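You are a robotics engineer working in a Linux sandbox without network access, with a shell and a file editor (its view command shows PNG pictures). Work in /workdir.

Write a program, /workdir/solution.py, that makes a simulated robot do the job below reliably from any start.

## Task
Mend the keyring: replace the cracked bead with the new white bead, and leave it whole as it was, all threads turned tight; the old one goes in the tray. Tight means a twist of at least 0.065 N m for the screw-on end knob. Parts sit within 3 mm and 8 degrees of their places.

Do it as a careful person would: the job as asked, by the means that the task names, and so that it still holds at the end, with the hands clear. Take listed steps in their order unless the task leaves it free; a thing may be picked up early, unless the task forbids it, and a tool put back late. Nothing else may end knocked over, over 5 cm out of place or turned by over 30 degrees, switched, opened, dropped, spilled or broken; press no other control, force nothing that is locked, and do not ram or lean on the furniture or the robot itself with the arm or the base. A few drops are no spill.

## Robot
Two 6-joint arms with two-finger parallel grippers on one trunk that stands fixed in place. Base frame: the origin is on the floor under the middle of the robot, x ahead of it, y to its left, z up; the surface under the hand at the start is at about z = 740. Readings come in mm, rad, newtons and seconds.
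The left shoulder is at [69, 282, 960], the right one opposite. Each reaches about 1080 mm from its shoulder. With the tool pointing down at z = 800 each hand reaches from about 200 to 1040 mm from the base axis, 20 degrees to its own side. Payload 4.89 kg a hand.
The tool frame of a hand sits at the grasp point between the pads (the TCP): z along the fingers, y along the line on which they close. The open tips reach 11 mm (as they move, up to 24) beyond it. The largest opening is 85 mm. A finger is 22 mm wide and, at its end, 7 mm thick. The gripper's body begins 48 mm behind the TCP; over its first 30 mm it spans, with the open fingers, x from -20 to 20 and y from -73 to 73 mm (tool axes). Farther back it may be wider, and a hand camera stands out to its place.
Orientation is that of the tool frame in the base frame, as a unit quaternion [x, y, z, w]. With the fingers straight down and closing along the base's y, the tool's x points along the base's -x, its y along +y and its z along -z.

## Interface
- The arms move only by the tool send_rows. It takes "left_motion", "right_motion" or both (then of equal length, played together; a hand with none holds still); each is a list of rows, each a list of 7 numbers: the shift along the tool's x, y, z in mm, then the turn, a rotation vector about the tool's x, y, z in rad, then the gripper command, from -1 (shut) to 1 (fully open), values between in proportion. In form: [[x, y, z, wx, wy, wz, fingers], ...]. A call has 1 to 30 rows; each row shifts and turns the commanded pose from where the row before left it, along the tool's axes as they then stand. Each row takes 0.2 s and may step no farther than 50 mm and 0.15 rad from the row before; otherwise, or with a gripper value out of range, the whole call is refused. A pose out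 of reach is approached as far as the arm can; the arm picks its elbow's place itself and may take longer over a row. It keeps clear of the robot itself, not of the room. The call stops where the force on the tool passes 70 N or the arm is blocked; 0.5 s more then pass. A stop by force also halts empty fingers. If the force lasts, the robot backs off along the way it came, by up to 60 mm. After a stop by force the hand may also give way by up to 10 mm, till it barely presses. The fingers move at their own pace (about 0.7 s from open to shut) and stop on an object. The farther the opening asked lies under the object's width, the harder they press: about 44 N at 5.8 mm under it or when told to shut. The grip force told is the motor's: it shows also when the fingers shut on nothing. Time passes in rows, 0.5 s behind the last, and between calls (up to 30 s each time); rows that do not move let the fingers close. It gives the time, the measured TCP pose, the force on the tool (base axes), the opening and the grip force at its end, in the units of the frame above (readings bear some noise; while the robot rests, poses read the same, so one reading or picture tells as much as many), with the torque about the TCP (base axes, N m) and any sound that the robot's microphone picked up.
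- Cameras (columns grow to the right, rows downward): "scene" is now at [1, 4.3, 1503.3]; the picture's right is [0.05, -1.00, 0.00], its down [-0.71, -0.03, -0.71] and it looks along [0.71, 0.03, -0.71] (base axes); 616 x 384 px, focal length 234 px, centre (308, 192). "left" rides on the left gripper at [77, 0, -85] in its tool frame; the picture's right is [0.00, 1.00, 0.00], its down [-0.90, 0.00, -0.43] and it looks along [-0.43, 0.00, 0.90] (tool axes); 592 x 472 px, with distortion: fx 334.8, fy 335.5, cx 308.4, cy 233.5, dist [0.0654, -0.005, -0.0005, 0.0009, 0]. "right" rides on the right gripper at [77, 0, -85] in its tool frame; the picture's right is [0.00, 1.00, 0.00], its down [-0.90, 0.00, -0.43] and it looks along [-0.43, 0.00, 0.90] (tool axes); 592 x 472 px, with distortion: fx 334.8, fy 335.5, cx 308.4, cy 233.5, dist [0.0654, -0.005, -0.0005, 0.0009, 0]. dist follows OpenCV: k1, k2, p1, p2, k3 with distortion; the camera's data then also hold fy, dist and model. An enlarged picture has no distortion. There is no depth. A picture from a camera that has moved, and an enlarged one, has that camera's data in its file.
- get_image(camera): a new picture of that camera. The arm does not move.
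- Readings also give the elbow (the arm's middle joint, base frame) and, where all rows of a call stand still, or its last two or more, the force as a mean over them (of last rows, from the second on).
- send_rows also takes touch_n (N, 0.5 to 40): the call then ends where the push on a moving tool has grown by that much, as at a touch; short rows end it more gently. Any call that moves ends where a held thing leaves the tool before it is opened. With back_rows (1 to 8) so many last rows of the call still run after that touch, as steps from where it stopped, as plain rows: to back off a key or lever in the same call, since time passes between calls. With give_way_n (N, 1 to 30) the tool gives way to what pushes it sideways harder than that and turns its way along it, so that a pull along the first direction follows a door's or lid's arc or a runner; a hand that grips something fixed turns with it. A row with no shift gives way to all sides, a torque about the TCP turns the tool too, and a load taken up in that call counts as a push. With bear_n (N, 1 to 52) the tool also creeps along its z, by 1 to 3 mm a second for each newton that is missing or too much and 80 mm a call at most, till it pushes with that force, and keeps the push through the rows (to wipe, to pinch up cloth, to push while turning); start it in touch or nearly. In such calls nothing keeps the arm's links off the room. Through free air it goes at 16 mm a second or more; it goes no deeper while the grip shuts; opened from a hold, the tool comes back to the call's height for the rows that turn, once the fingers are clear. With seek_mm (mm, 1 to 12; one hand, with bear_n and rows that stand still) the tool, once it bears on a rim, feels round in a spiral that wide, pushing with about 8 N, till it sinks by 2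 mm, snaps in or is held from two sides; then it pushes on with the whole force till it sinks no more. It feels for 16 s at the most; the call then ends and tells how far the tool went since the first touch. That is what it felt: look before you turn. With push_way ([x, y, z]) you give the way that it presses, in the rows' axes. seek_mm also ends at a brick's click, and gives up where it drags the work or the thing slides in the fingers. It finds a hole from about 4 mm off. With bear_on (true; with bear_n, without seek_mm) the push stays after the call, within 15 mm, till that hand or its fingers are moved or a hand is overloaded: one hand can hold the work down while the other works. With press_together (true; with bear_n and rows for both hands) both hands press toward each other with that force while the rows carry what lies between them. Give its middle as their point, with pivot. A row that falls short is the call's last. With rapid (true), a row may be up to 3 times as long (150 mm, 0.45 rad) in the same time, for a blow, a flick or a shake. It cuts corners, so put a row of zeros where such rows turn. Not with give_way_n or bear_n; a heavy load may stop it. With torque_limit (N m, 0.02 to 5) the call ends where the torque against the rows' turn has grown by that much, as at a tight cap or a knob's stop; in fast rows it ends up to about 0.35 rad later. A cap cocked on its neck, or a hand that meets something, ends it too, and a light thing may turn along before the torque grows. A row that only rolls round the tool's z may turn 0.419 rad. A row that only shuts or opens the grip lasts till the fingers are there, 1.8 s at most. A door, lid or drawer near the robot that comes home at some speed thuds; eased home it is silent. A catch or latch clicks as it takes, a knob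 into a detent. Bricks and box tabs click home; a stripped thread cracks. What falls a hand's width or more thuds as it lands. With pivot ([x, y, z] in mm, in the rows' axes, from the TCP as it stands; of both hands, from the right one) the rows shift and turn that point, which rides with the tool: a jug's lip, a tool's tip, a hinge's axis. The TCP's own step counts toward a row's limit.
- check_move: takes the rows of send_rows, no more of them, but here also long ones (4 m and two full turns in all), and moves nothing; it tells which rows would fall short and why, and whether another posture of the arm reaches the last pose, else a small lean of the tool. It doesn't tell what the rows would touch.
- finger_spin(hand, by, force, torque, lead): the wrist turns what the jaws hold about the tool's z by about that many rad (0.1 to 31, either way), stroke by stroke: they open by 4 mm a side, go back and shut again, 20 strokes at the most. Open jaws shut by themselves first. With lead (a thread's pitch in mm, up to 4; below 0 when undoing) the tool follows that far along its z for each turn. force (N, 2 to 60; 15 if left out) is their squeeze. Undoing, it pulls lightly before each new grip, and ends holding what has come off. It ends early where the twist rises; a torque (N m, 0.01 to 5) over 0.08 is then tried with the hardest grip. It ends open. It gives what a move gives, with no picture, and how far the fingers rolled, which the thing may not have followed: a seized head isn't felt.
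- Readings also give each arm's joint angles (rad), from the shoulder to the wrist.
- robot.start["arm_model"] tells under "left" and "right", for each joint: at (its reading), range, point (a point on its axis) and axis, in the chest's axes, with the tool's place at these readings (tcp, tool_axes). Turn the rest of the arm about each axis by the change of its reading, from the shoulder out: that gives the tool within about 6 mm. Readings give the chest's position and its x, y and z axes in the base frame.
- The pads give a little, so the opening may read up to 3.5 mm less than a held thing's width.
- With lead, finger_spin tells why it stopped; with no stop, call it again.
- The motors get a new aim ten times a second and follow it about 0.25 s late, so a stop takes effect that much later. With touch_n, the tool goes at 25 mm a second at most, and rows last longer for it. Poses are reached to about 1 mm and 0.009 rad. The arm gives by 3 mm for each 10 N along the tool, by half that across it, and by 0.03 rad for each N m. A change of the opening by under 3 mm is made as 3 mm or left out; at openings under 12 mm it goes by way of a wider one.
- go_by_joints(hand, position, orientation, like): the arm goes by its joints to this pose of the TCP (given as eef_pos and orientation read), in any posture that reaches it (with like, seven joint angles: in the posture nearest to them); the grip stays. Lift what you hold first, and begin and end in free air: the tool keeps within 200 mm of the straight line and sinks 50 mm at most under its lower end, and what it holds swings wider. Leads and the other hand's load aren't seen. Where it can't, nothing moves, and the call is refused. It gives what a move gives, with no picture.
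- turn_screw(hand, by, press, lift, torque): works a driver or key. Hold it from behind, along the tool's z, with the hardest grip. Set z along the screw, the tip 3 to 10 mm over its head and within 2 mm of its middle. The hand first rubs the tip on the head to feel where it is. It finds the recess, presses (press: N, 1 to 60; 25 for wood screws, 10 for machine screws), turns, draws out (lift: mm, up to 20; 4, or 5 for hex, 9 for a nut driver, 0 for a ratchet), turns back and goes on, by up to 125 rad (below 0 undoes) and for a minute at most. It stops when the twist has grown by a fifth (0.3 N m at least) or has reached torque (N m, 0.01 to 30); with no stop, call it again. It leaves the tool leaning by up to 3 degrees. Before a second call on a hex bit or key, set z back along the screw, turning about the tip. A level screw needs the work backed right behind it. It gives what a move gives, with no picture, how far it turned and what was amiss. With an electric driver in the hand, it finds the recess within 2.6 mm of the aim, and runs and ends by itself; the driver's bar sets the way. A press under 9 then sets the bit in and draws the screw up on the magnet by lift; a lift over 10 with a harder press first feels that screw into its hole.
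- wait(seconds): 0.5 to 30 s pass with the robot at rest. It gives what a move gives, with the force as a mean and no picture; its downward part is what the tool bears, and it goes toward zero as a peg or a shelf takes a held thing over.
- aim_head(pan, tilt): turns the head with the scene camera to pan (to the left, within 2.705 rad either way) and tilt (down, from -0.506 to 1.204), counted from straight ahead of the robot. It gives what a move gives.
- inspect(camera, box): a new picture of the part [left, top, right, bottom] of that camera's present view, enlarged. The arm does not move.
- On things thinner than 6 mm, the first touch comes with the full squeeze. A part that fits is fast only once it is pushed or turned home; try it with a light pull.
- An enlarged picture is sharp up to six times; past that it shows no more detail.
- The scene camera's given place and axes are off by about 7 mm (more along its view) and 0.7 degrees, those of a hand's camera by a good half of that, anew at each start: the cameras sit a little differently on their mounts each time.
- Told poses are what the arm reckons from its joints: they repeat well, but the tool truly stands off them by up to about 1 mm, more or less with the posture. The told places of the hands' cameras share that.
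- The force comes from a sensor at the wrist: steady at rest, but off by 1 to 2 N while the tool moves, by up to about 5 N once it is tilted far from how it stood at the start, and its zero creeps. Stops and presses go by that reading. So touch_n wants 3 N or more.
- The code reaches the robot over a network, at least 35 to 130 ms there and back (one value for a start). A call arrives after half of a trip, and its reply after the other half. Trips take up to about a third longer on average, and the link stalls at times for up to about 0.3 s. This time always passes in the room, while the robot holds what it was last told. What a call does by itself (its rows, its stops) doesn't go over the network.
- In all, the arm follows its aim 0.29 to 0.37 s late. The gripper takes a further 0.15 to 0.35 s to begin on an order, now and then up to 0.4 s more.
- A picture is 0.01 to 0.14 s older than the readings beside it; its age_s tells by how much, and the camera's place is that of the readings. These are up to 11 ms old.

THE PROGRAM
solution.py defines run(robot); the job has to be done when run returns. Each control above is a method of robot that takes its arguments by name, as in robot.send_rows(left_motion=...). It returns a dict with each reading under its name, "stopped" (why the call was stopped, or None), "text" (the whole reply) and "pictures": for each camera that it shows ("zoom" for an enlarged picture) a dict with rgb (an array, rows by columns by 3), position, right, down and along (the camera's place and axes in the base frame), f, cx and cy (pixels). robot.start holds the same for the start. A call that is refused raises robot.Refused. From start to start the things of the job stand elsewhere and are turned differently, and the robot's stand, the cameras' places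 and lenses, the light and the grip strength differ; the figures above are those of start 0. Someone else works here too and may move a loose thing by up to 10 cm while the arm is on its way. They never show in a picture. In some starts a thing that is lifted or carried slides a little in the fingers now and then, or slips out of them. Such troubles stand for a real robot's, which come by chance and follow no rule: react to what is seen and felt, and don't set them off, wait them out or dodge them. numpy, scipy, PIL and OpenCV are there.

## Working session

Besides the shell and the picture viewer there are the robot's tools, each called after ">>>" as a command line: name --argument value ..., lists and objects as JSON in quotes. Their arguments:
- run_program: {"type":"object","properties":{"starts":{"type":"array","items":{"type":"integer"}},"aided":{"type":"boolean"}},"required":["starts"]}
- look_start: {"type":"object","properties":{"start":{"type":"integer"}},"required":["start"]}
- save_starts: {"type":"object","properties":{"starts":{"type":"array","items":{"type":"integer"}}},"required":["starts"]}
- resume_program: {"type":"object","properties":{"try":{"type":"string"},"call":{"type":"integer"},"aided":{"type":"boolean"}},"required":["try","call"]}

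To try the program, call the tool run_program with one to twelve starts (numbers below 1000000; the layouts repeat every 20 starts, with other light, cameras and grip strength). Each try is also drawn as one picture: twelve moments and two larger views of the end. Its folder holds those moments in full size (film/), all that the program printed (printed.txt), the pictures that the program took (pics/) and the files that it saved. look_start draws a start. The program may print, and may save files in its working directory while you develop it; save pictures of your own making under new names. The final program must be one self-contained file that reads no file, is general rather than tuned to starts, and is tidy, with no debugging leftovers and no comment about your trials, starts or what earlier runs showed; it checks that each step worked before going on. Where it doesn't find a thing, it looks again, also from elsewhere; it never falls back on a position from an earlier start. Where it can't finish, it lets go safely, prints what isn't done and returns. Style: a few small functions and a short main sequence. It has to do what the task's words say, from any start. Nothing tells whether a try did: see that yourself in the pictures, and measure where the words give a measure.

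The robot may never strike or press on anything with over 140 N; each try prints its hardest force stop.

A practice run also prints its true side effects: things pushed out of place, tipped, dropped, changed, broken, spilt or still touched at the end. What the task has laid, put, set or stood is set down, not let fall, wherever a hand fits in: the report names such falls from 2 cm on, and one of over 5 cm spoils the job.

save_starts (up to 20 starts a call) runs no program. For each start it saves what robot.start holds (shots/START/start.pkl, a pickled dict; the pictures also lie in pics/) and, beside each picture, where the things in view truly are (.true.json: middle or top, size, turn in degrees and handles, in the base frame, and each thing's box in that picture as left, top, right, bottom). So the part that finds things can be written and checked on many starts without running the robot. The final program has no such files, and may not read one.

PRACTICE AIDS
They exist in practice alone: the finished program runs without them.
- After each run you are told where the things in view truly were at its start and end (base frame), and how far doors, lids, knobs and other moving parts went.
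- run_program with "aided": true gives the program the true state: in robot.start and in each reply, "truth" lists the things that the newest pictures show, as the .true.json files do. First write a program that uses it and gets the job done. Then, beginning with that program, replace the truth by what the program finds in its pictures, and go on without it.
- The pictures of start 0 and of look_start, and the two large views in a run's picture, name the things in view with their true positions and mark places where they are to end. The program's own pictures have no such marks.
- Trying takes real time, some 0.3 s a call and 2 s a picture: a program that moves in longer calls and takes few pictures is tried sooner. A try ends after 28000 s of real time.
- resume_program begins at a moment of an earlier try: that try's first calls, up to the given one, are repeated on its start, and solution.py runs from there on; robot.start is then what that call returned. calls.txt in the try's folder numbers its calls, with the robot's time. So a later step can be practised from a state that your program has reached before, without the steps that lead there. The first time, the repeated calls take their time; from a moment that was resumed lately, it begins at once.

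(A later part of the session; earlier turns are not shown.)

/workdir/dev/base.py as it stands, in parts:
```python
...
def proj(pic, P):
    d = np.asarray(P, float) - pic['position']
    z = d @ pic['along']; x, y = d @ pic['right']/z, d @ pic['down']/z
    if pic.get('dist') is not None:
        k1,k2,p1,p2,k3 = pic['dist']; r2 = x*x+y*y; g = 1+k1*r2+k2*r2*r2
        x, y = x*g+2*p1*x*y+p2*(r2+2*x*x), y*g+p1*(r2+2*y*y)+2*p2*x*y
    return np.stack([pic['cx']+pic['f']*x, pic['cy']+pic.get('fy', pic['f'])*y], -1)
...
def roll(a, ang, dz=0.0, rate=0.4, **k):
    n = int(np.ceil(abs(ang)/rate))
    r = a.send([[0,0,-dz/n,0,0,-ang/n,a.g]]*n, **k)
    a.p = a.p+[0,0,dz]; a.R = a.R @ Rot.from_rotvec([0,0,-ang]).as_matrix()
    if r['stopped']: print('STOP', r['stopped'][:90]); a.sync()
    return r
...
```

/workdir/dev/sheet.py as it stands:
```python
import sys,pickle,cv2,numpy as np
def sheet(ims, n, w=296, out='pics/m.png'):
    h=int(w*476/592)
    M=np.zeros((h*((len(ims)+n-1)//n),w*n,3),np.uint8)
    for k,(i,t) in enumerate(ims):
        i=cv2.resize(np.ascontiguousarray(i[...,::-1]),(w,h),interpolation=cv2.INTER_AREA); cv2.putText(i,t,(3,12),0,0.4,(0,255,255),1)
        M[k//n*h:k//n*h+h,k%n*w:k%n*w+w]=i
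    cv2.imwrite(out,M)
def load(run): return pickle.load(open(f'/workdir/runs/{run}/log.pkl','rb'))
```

View /workdir/pics/m.png

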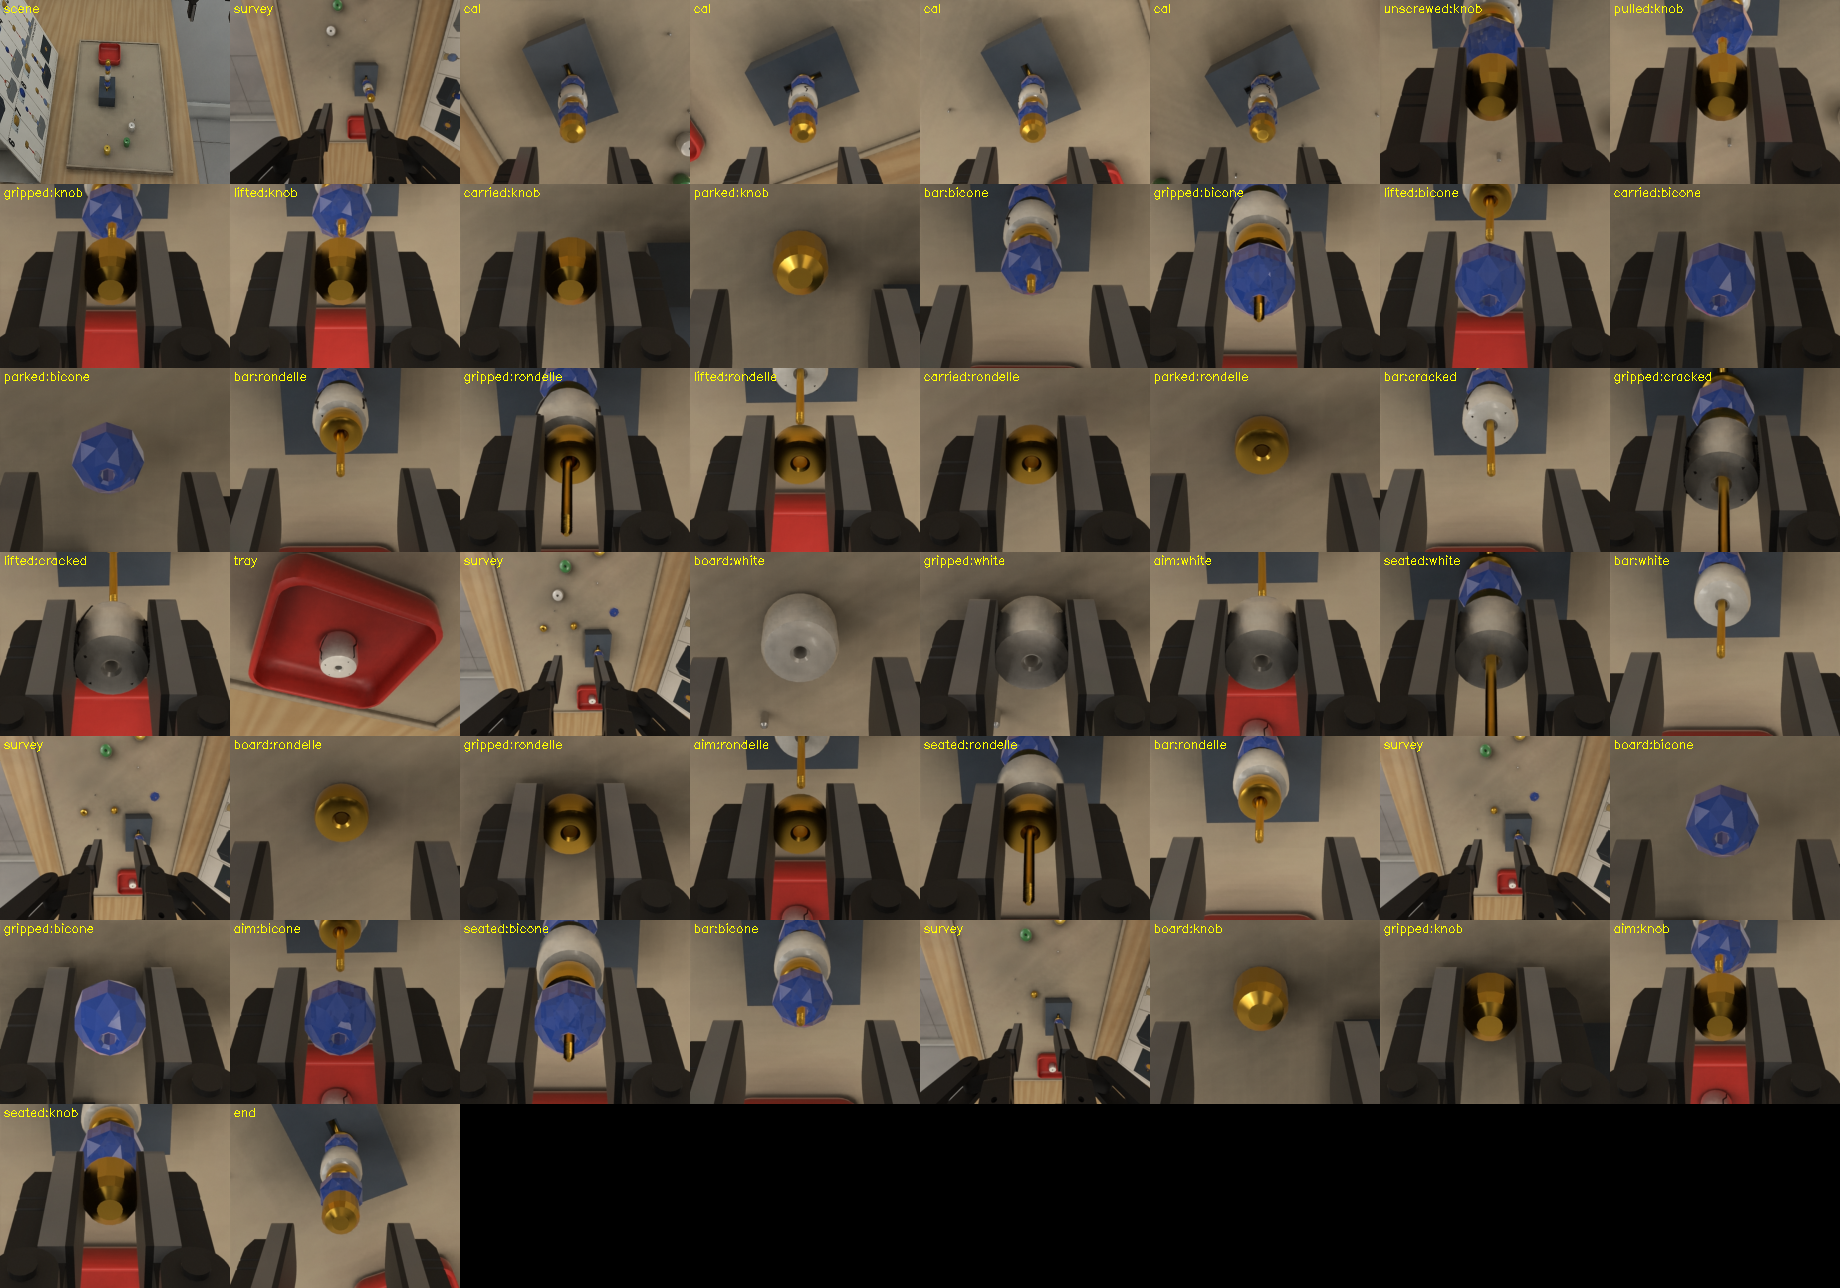

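```bash
cd /workdir && cat > dev/vis.py <<'EOF'
import sys; sys.path.insert(0,'/workdir/dev')
import numpy as np, cv2
from scipy.optimize import least_squares
from scipy.ndimage import map_coordinates, gaussian_filter1d
from scipy.spatial.transform import Rotation as Rot
from sheet import *
class View:
    def __init__(s, pic, fix=np.zeros(6)):
        s.rgb = pic['rgb']; s.f, s.mid = pic['f'], np.array([pic['cx'], pic['cy']])
        s.told = np.array(pic['position'], float), np.array([pic['right'], pic['down'], pic['along']], float)
        r, g, b = cv2.split(np.log(cv2.GaussianBlur(np.float32(pic['rgb']), (0, 0), 1.2) + 8))
        s.tone = np.dstack([b - r, g - (r + b) / 2, (r + g + b) / 3])
        s.correct(fix)
    def correct(s, fix):
        s.origin = s.told[0] + fix[:3] @ s.told[1]
        s.axes = Rot.from_rotvec(fix[3:]).as_matrix() @ s.told[1]
        return s
    def project(s, P):
        q = (P - s.origin) @ s.axes.T
        return s.mid + s.f * q[..., :2] / q[..., 2:]
    def on_plane(s, px, z):
        ray = np.append((np.asarray(px) - s.mid) / s.f, 1) @ s.axes
        return s.origin + ray * (z - s.origin[2]) / ray[2]
    def edges(s, solid, tint, reach, n=72):
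        hull = cv2.convexHull(np.float32(s.project(solid)))[:, 0].astype(float)
        side = np.roll(hull, -1, 0) - hull; length = np.hypot(*side.T); ends = np.cumsum(length)
        at = (np.arange(n) + 0.5) / n * ends[-1]; k = np.searchsorted(ends, at)
        along = side[k] / length[k, None]
        points = hull[k] + along * (at - ends[k] + length[k])[:, None]
        normals = along[:, ::-1] * [1, -1]
        scale = s.f / ((solid.mean(0) - s.origin) @ s.axes[2])
        steps = np.arange(-int(reach*scale+2), int(reach*scale+2)+1)
        line = points[:, None] + normals[:, None] * steps[:, None]
        score = np.float32(s.tone @ tint)
        prof = cv2.remap(score, np.float32(line), None, cv2.INTER_LINEAR, borderMode=cv2.BORDER_REPLICATE)
        fall = -gaussian_filter1d(prof, 1.5, axis=1, order=1, mode='nearest')
        best = fall.argmax(1)
        return line[np.arange(n), best], normals, fall.max(1), scale
def box(x, y, z, yaw, size):
    c = np.array([[i, j, k] for i in (-.5, .5) for j in (-.5, .5) for k in (0, 1)]) * size
    return Rot.from_euler('z', yaw).apply(c) + [x, y, z]
def fit(views, model, guess, spread, tint, reaches=(6, 3, 1.5, 0.8), sharp=0.02):
    """model(params, view) -> solid"""
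    p = guess = np.array(guess, float)
    for reach in reaches:
        found = [v.edges(model(p, v), tint, reach) for v in views]
        def misses(p):
            return np.concatenate([((v.project(model(p, v)) @ n.T).max(0) - (e * n).sum(1)) / sc for v, (e, n, w, sc) in zip(views, found)])
        w = np.concatenate([f[2] for f in found]) > sharp
        p = least_squares(lambda p: np.r_[misses(p)*w, 0.1 * (p - guess) / spread], p, loss='cauchy', f_scale=reach / 4, x_scale=spread).x
    m = misses(p)
    return p, np.mean(w & (np.abs(m) < 0.4)), found, m
def draw(v, solid, found=None, sharp=0.02):
    im = np.clip(v.rgb*1.3,0,255).astype(np.uint8).copy()
    cv2.polylines(im, [np.int32(cv2.convexHull(np.float32(v.project(solid)))*16)], True, (0,255,0), 1, cv2.LINE_AA, 4)
    if found is not None:
        for e, w in zip(found[0], found[2]): cv2.circle(im, tuple(np.int32(e)), 2, (255,0,0) if w > sharp else (255,255,255), -1)
    return im
def tru(e, name): return [t for t in e['truth'] if t['name'].startswith(name) and 'centre' in t]
EOF
cat > dev/t_cal.py <<'EOF'
from vis import *
import time, pickle
np.set_printoptions(suppress=True, linewidth=200)
ims=[]; FIX={}
for st in range(12):
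    L=load(f'009_start{st}'); cal=[e for e in L if e['tag']=='cal']
    if st==0: print({k:v for k,v in cal[0]['pic'].items() if k!='rgb'})
    H=np.array(tru(cal[0],'slotted')[0]['centre'])
    V=[View(e['pic']) for e in cal]
    def model(p,v): v.correct(p[3:]); return box(p[0],p[1],748,p[2],[75,50,32])
    for tint in ([1,0,-.5],[1,0,0]):
        t=time.time()
        p,q,found,m=fit(V,model,[H[0]+4,H[1]-3,0.05,0,0,0,0,0,0],[20,20,.5,3,3,4,.008,.008,.008],np.array(tint),(10,5,2,1))
        print(st,(p[:2]-H[:2]).round(2),np.degrees(p[2]).round(2),p[3:6].round(2),np.degrees(p[6:]).round(2),round(q,2),np.median(abs(m)).round(3),round(time.time()-t,1))
        if tint[2]:
            FIX[st]=p
            if st in(0,3,5): ims+=[(draw(v,model(p,v),f),str(st)) for v,f in zip(V,found)]
pickle.dump(FIX,open('/workdir/dev/fix.pkl','wb'))
sheet(ims,4,w=440)
EOF
python3 dev/t_cal.py
```

```text
{'position': array([ 822.9,  -26.4, 1000.4]), 'right': array([-0.375, -0.927,  0.004]), 'down': array([-0.8351,  0.3397,  0.4328]), 'along': array([-0.4026,  0.1589, -0.9015]), 'f': 767.0, 'cx': 299.3, 'cy': 310.7, 'age_s': 0.076}
0 [-0.83  0.19] 0.96 [-8.3   3.53  1.69] [-0.05 -2.35 -1.23] 0.42 0.423 0.2
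0 [-0.78  0.26] 2.07 [ 4.2  47.91  6.57] [-10.69   0.48   0.14] 0.46 0.428 0.2
1 [ 0.6  -0.06] -0.04 [-20.1    2.35   1.22] [ 0.2  -3.49 -2.42] 0.59 0.303 0.2
1 [ 0.57 -0.16] 0.72 [ 9.56 30.6   6.61] [-6.65  3.39 -0.26] 0.32 0.644 0.2
2 [-0.32  0.22] 2.74 [-13.08  -4.01  -4.91] [ 0.57 -2.88  0.32] 0.42 0.493 0.3
2 [-0.25  0.18] 2.84 [ 1.79 43.96  0.41] [-10.73   0.57   0.29] 0.41 0.454 0.2
3 [-0.27  0.19] 1.63 [-9.94 -5.41 -1.46] [ 1.41 -1.26 -0.68] 0.33 0.63 0.2
3 [-0.21  0.23] 2.18 [ 1.07 51.38  5.15] [-12.     1.28   0.11] 0.41 0.555 1.5
4 [0.54 0.25] 1.97 [-3.17  5.03  6.13] [ 0.24 -0.31 -0.27] 0.39 0.505 0.2
4 [0.47 0.19] 1.49 [-4.72 53.1  12.03] [-11.54  -0.75   0.2 ] 0.46 0.442 0.2
5 [-0.76  0.41] 1.91 [-5.35 -0.3  -6.6 ] [-0.29 -0.74 -0.25] 0.38 0.558 0.2
5 [-0.84  0.36] 2.53 [-2.57  1.12 -8.6 ] [-0.71 -0.06 -0.21] 0.26 0.559 0.2
6 [-1.   0.2] 2.55 [ 5.33  7.6  -9.61] [-1.35  1.14  0.45] 0.26 0.787 0.5
6 [-1.27  0.02] 3.62 [-1.44 42.17 -6.35] [-9.23 -0.46 -0.68] 0.22 0.697 0.2
7 [ 0.55 -0.63] -0.58 [-16.59 -12.52   3.43] [ 2.1  -3.66 -3.87] 0.4 0.633 0.1
7 [ 0.32 -0.57] 1.29 [-1.48 47.95  8.97] [-12.21  -0.31   0.02] 0.45 0.41 0.2
8 [0.16 0.27] 4.03 [-1.43 38.87 -4.58] [-8.24 -0.42 -0.19] 0.22 0.675 0.2
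8 [0.19 0.04] 1.71 [ 0.66 52.68  1.43] [-11.84  -0.1    1.2 ] 0.51 0.369 0.2
9 [-0.24 -0.5 ] 4.16 [-14.44  -4.21   2.43] [ 0.83 -5.34  0.56] 0.38 0.513 0.3
9 [-0.37 -0.5 ] 0.16 [18.22  7.11 -3.94] [-1.84  2.68 -1.76] 0.27 0.661 0.2
10 [-0.39 -0.04] 0.66 [-8.78 -3.12 -5.92] [ 1.49 -1.02 -1.46] 0.41 0.491 0.2
10 [-0.39 -0.11] 1.09 [-2.62 54.02  3.  ] [-12.01   0.22   0.32] 0.49 0.395 0.7
11 [-0.27  0.71] 1.48 [-11.02   0.41   1.98] [-0.24 -2.87 -1.04] 0.52 0.378 0.2
11 [-0.31  0.67] 2.88 [15.99 24.46  2.36] [-6.09  3.2   1.43] 0.4 0.652 0.1
```

View /workdir/pics/m.png

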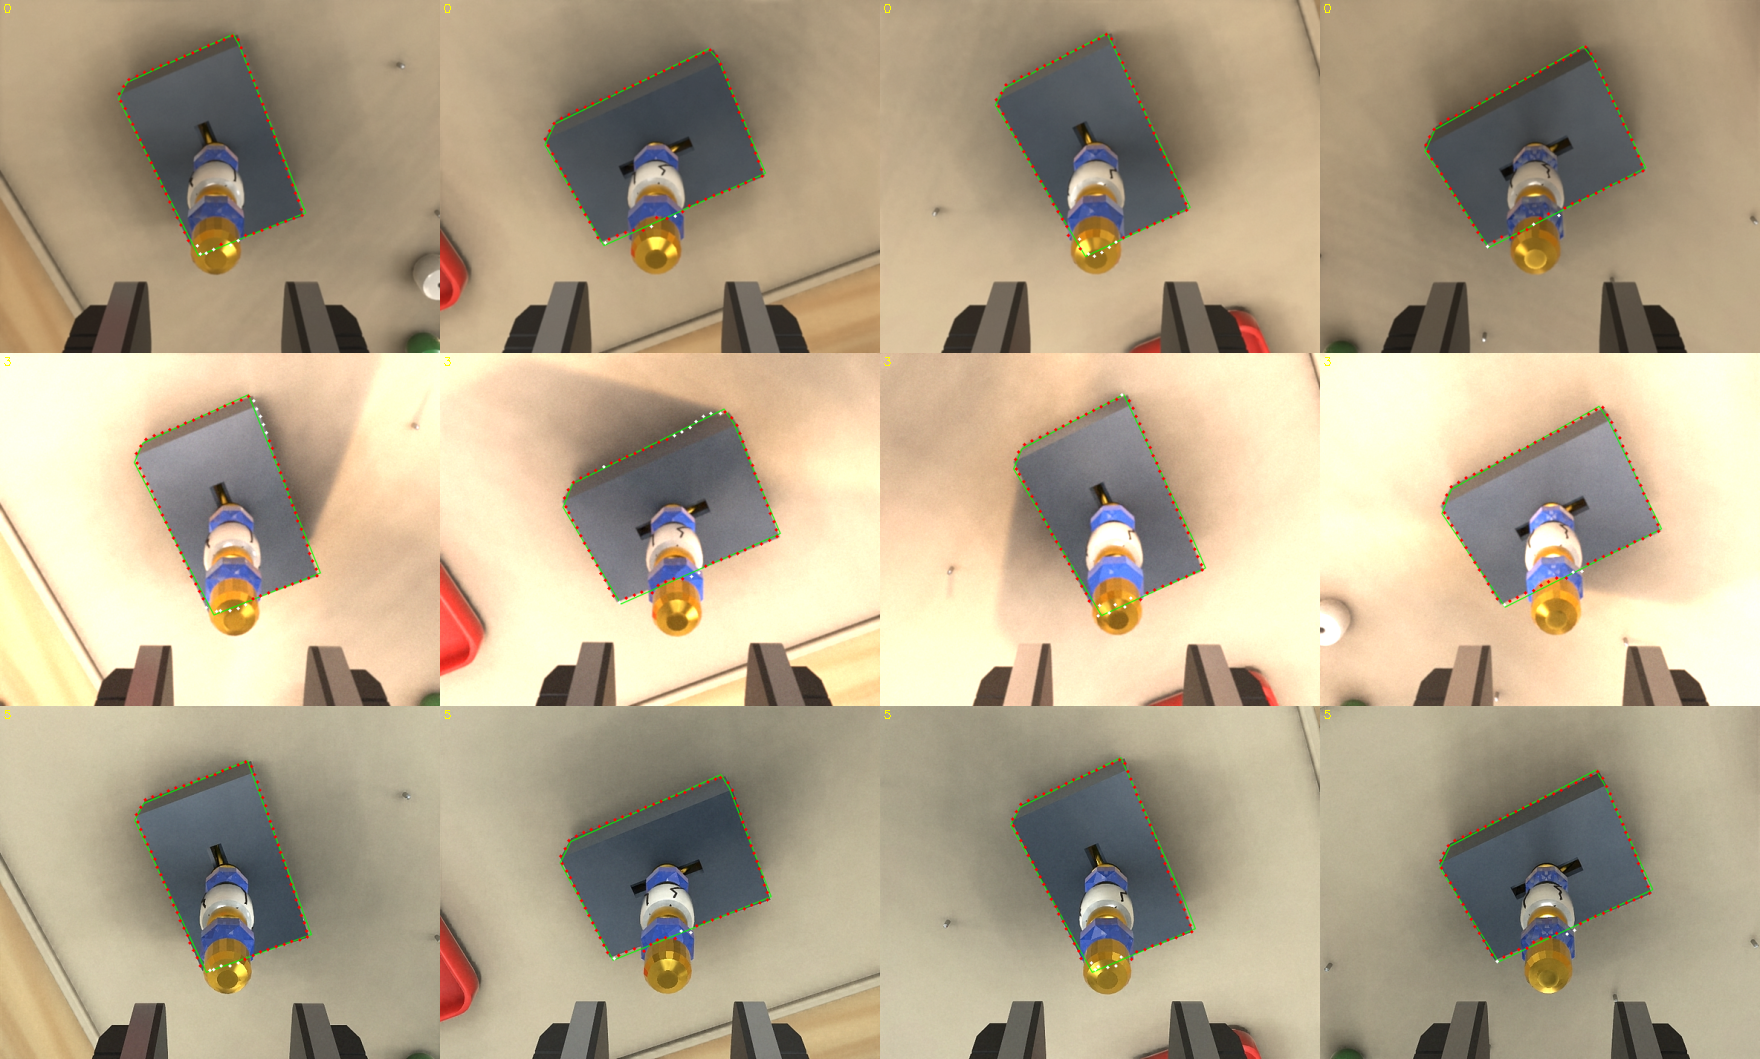

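```bash
cd /workdir && cat > dev/t_cal.py <<'EOF'
from vis import *
import time, pickle
np.set_printoptions(suppress=True, linewidth=200)
ims=[]; FIX={}
for st in range(12):
    L=load(f'009_start{st}'); cal=[e for e in L if e['tag']=='cal']
    H=np.array(tru(cal[0],'slotted')[0]['centre'])
    V=[View(e['pic']) for e in cal]
    def model(p,v): v.correct(p[3:9]); return box(p[0],p[1],780-p[11],p[2],p[9:12])
    for tint in ([1,0,-.5],):
        t=time.time()
        p,q,found,m=fit(V,model,[H[0]+4,H[1]-3,0.05,0,0,0,0,0,0,75,50,32],[20,20,.5,1,1,1,.003,.003,.003,5,5,10],np.array(tint),(10,5,2,1))
        print(st,(p[:2]-H[:2]).round(2),np.degrees(p[2]).round(2),p[3:6].round(2),np.degrees(p[6:9]).round(2),p[9:].round(2),round(q,2),np.median(abs(m)).round(3),round(time.time()-t,1))
        if tint[2]:
            FIX[st]=p
            if st in(0,): ims+=[(draw(v,model(p,v),f),str(st)) for v,f in zip(V,found)]
pickle.dump(FIX,open('/workdir/dev/fix.pkl','wb'))
sheet(ims,2,w=592)
EOF
python3 dev/t_cal.py
```

```text
0 [-0.85  0.17] 1.25 [-4.75  5.66  0.17] [-0.44 -1.67 -0.19] [75.37 50.13 32.22] 0.6 0.303 0.3
1 [0.6 0. ] 2.02 [-12.85   3.87  -7.77] [ 0.21 -2.05  0.32] [78.62 52.25  5.52] 0.46 0.424 0.2
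2 [-0.29  0.21] 1.01 [-10.89  -2.01  -0.26] [ 0.03 -2.44 -0.  ] [73.54 48.79 30.78] 0.86 0.125 0.2
3 [-0.29  0.27] 0.65 [-14.2   -3.22   0.32] [ 0.84 -2.24 -1.24] [74.64 49.73 31.17] 0.56 0.35 0.2
4 [0.56 0.22] 0.57 [-1.67  6.55 -0.25] [ 0.11  0.03 -0.03] [76.83 50.78 33.06] 0.85 0.204 0.2
5 [-0.79  0.3 ] 0.73 [-7.26 -1.79 -0.79] [-0.08 -1.27 -0.19] [73.1  48.49 30.09] 0.8 0.165 0.2
6 [-1.16  0.07] -0.56 [12.   -0.09  0.15] [0.03 2.71 0.07] [72.61 48.02 31.15] 0.81 0.193 0.2
7 [ 0.48 -0.71] 0.84 [-13.31 -10.35  -0.24] [ 1.8  -3.09 -1.44] [76.38 50.59 32.59] 0.51 0.38 0.3
8 [0.25 0.26] 2.87 [ 0.35 -1.87 -1.07] [1.01 0.08 0.01] [73.87 48.14 -1.18] 0.31 0.495 0.3
9 [-0.38 -0.44] 1.92 [  4.19 -24.44  -0.15] [ 5.53 -0.9  -0.  ] [75.17 48.64 31.93] 0.46 0.54 0.2
10 [-0.39 -0.05] 0.78 [-4.17  0.65  0.02] [ 0.61 -0.16 -0.14] [73.24 48.52 29.17] 0.61 0.329 0.2
11 [-0.26  0.69] 3.07 [-16.52  -6.83   2.6 ] [ 1.41 -4.28  0.08] [74.76 49.31 31.96] 0.4 0.446 0.2
```

```bash
cd /workdir && python3 - <<'EOF'
s=open('dev/vis.py').read()
a=s.index("    def edges("); b=s.index("def box(")
s=s[:a]+'''    def edges(s, solid, tint, reach, n=72):
        px = s.project(solid)
        hull = cv2.convexHull(np.float32(px), returnPoints=False)[:, 0]
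        first, second = np.eye(len(px))[hull], np.eye(len(px))[np.roll(hull, -1)]
        side = (second - first) @ px; length = np.hypot(*side.T); ends = np.cumsum(length)
        at = (np.arange(n) + 0.5) / n * ends[-1]; k = np.searchsorted(ends, at)
        mix = second[k] + (first[k] - second[k]) * ((ends[k] - at) / length[k])[:, None]
        normals = side[k, ::-1] * [1, -1] / length[k, None]
        scale = s.f / ((solid.mean(0) - s.origin) @ s.axes[2])
        steps = np.arange(-int(reach*scale+2), int(reach*scale+2)+.1, 0.5)
        line = (mix @ px)[:, None] + normals[:, None] * steps[:, None]
        prof = cv2.remap(s.tone, np.float32(line), None, cv2.INTER_LINEAR, borderMode=cv2.BORDER_REPLICATE) @ tint
        fall = -2*gaussian_filter1d(prof, 3, axis=1, order=1, mode='nearest')
        best = fall.argmax(1)
        return line[np.arange(n), best], normals / scale, fall.max(1), mix
'''+s[b:]
s=s.replace("[((v.project(model(p, v)) @ n.T).max(0) - (e * n).sum(1)) / sc for v, (e, n, w, sc) in zip(views, found)]","[((mix @ v.project(model(p, v)) - e) * n).sum(1) for v, (e, n, w, mix) in zip(views, found)]")
open('dev/vis.py','w').write(s)
EOF
python3 dev/t_cal.py
```

```text
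0 [-0.84  0.17] 0.28 [-5.76  4.14  0.58] [-0.1  -1.93 -0.15] [75.16 49.98 31.83] 0.88 0.093 0.1
1 [ 0.58 -0.15] -0.84 [-2.72 -0.09 -1.5 ] [ 1.05  0.3  -0.18] [76.43 50.79 30.01] 0.92 0.102 0.1
2 [-0.28  0.19] 0.45 [-8.38 -2.35 -0.55] [ 0.12 -1.85 -0.02] [73.82 49.12 30.3 ] 0.91 0.026 0.1
3 [-0.28  0.24] -0.47 [-4.95 -0.16 -0.81] [ 0.31 -0.18 -0.25] [75.1  50.11 29.56] 0.85 0.121 0.1
4 [0.54 0.22] 0.32 [-3.19  6.43 -0.52] [ 0.16 -0.34 -0.18] [77.24 51.45 31.22] 0.91 0.021 0.1
5 [-0.8  0.3] -0.03 [-5.51 -2.01 -1.01] [-0.02 -0.85 -0.28] [73.25 48.64 29.96] 0.92 0.146 0.1
6 [-1.2   0.05] 0.05 [ 2.84 -0.43  0.04] [0.17 0.51 0.23] [73.03 48.65 29.61] 0.84 0.057 0.1
7 [ 0.45 -0.68] 0.56 [-7.7  -2.3  -0.45] [ 0.06 -1.96  0.07] [76.76 50.96 32.49] 0.88 0.132 0.1
8 [0.04 0.18] 2.35 [   1.62   23.7  -202.2 ] [ 0.26 -0.18  2.54] [138.97  92.77   2.84] 0.88 0.069 0.1
9 [-0.3  -0.39] 0.38 [ 1.28  0.85 -0.2 ] [-0.18 -1.56  0.  ] [76.14 50.75 31.74] 0.83 0.102 0.1
10 [-0.41 -0.04] 0.03 [-6.14 -0.55 -0.13] [ 0.88 -0.64 -0.18] [73.36 48.79 29.51] 0.91 0.019 0.1
11 [-0.27  0.64] 0.08 [-1.36 -0.28  0.56] [ 0.05 -0.67 -0.23] [75.68 50.43 31.39] 0.83 0.067 0.1
```

```bash
cd /workdir && cat > dev/t_v.py <<'EOF'
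from vis import *
ims=[]
for st in (0,4):
    L=load(f'009_start{st}')
    for e in L:
        if e['tag'].startswith('board:'):
            ims.append((np.clip(e['pic']['rgb'][70:350,122:470]*1.3,0,255).astype(np.uint8),e['tag']))
sheet(ims,4,w=440)
EOF
python3 dev/t_v.py
```

```text
(no output)
```

View /workdir/pics/m.png

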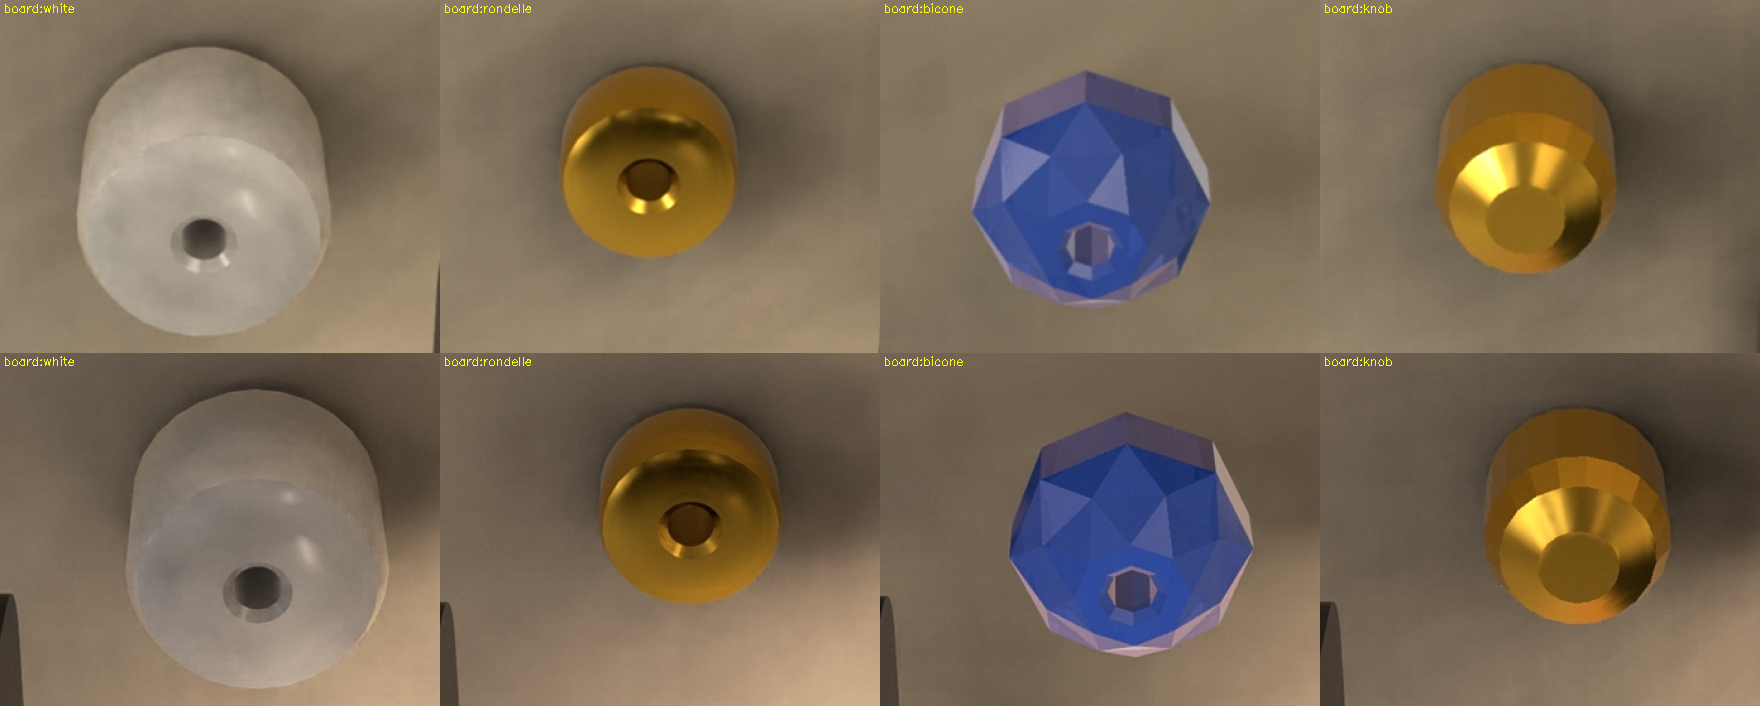

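```bash
cd /workdir && cat > dev/t_v.py <<'EOF'
from vis import *
ims=[]
for st in (1,3,6,7,9,11):
    L=load(f'009_start{st}')
    S=pickle.load(open(f'shots/{st}/start.pkl','rb'))
    ims.append((S['pictures']['scene']['rgb'],f'{st} f={S["pictures"]["scene"]["f"]}'))
    ims.append((L[0]['pic']['rgb'],'zoom'))
    sv=[e for e in L if e['tag']=='survey']
    ims+= [(e['pic']['rgb'],'survey') for e in sv[:2]]
sheet(ims,4,w=400)
for st in range(20):
    S=pickle.load(open(f'shots/{st}/start.pkl','rb')); p=S['pictures']['scene']
    print(st,p['f'],p['position'],S['head pan, tilt'],S['right_eef_pos'],S['left_eef_pos'],S['right_orientation'], 'dist' in p)
EOF
python3 dev/t_v.py
```

```text
0 234.2 [1.0000e+00 4.3000e+00 1.5033e+03] [0.049, 0.785] [665.7, -234.4, 1056.1] [609.8, 323.4, 1029.7] [0.0, 1.0, 0.0, 0.0] False
1 240.9 [   2.9    7.8 1507.1] [0.087, 0.742] [607.5, -223.9, 1101.1] [686.3, 301.9, 1043.9] [0.0, 1.0, 0.0, 0.0] False
2 229.5 [-2.0000e-01  4.0000e+00  1.5014e+03] [0.047, 0.806] [521.4, -206.1, 1028.3] [615.0, 263.3, 1111.7] [0.0, 1.0, 0.0, 0.0] False
3 287.0 [2.0000e+00 6.0000e-01 1.5047e+03] [0.007, 0.77] [581.7, -303.7, 1121.3] [636.5, 276.2, 1032.9] [0.0, 1.0, 0.0, 0.0] False
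4 269.9 [   2.6   -7.2 1506.4] [-0.082, 0.749] [652.1, -163.6, 1047.9] [629.1, 320.7, 1115.1] [-0.001, 1.0, 0.001, 0.001] False
5 260.0 [1.500e+00 1.300e+00 1.504e+03] [0.016, 0.777] [581.9, -150.0, 1053.3] [548.9, 285.6, 1109.7] [0.0, 1.0, 0.0, 0.0] False
6 232.1 [   1.7    9.8 1505.3] [0.112, 0.763] [690.8, -307.9, 1039.6] [522.9, 202.1, 1067.5] [-0.001, 1.0, 0.0, 0.0] False
7 229.8 [  -5.2  -21.1 1497.6] [-0.255, 0.852] [674.5, -344.9, 1060.2] [524.1, 199.4, 1029.8] [0.001, 1.0, 0.0, 0.0] False
8 307.9 [   2.    -6.6 1505.2] [-0.075, 0.763] [507.6, -237.7, 1038.6] [534.8, 167.9, 1075.5] [0.0, 1.0, 0.0, 0.0] False
9 270.9 [3.0000e-01 3.5000e+00 1.4989e+03] [0.04, 0.82] [530.0, -183.5, 1092.1] [703.9, 319.3, 1027.4] [0.001, 1.0, 0.001, -0.001] False
10 245.2 [   2.5   -3.2 1506. ] [-0.037, 0.756] [538.1, -157.2, 1079.0] [532.6, 321.9, 1035.4] [0.0, 1.0, 0.0, 0.0] False
11 238.0 [ 1.4000e+00 -1.0600e+01  1.5049e+03] [-0.12, 0.766] [511.2, -230.3, 1127.2] [583.0, 302.5, 1089.4] [0.0, 1.0, 0.0, 0.0] False
12 264.8 [  -1.7    5.4 1499.1] [0.063, 0.834] [507.9, -237.8, 1090.5] [580.5, 184.1, 1054.5] [0.0, 1.0, 0.0, 0.0] False
13 252.9 [-5.0000e-01  9.7000e+00  1.5017e+03] [0.113, 0.805] [530.0, -182.8, 1104.4] [568.1, 229.7, 1021.8] [0.0, 1.0, 0.0, 0.0] False
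14 299.8 [   2.7   -3.7 1506.3] [-0.042, 0.75] [519.1, -214.1, 1040.8] [585.6, 299.9, 1036.6] [-0.001, 1.0, -0.001, 0.001] False
15 260.4 [   2.1    2.3 1505. ] [0.026, 0.766] [601.0, -218.7, 1110.0] [570.2, 236.3, 1055.9] [0.001, 1.0, 0.0, 0.001] False
16 288.0 [   1.7   -2.1 1502.9] [-0.023, 0.784] [647.3, -327.0, 1123.4] [516.5, 217.2, 1126.7] [0.0, 1.0, 0.0, 0.0] False
17 246.6 [   2.5   -6.  1506.1] [-0.066, 0.754] [632.7, -330.3, 1081.9] [653.5, 319.2, 1043.0] [0.0, 1.0, 0.0, 0.0] False
18 230.5 [ 5.0000e-01 -9.3000e+00  1.5032e+03] [-0.106, 0.787] [638.4, -215.3, 1063.3] [564.7, 250.9, 1082.5] [0.0, 1.0, 0.0, 0.0] False
19 296.1 [-1.2000e+00 -9.4000e+00  1.5005e+03] [-0.11, 0.817] [628.1, -294.7, 1049.0] [545.2, 256.1, 1074.4] [0.0, 1.0, 0.0, 0.0] False
```

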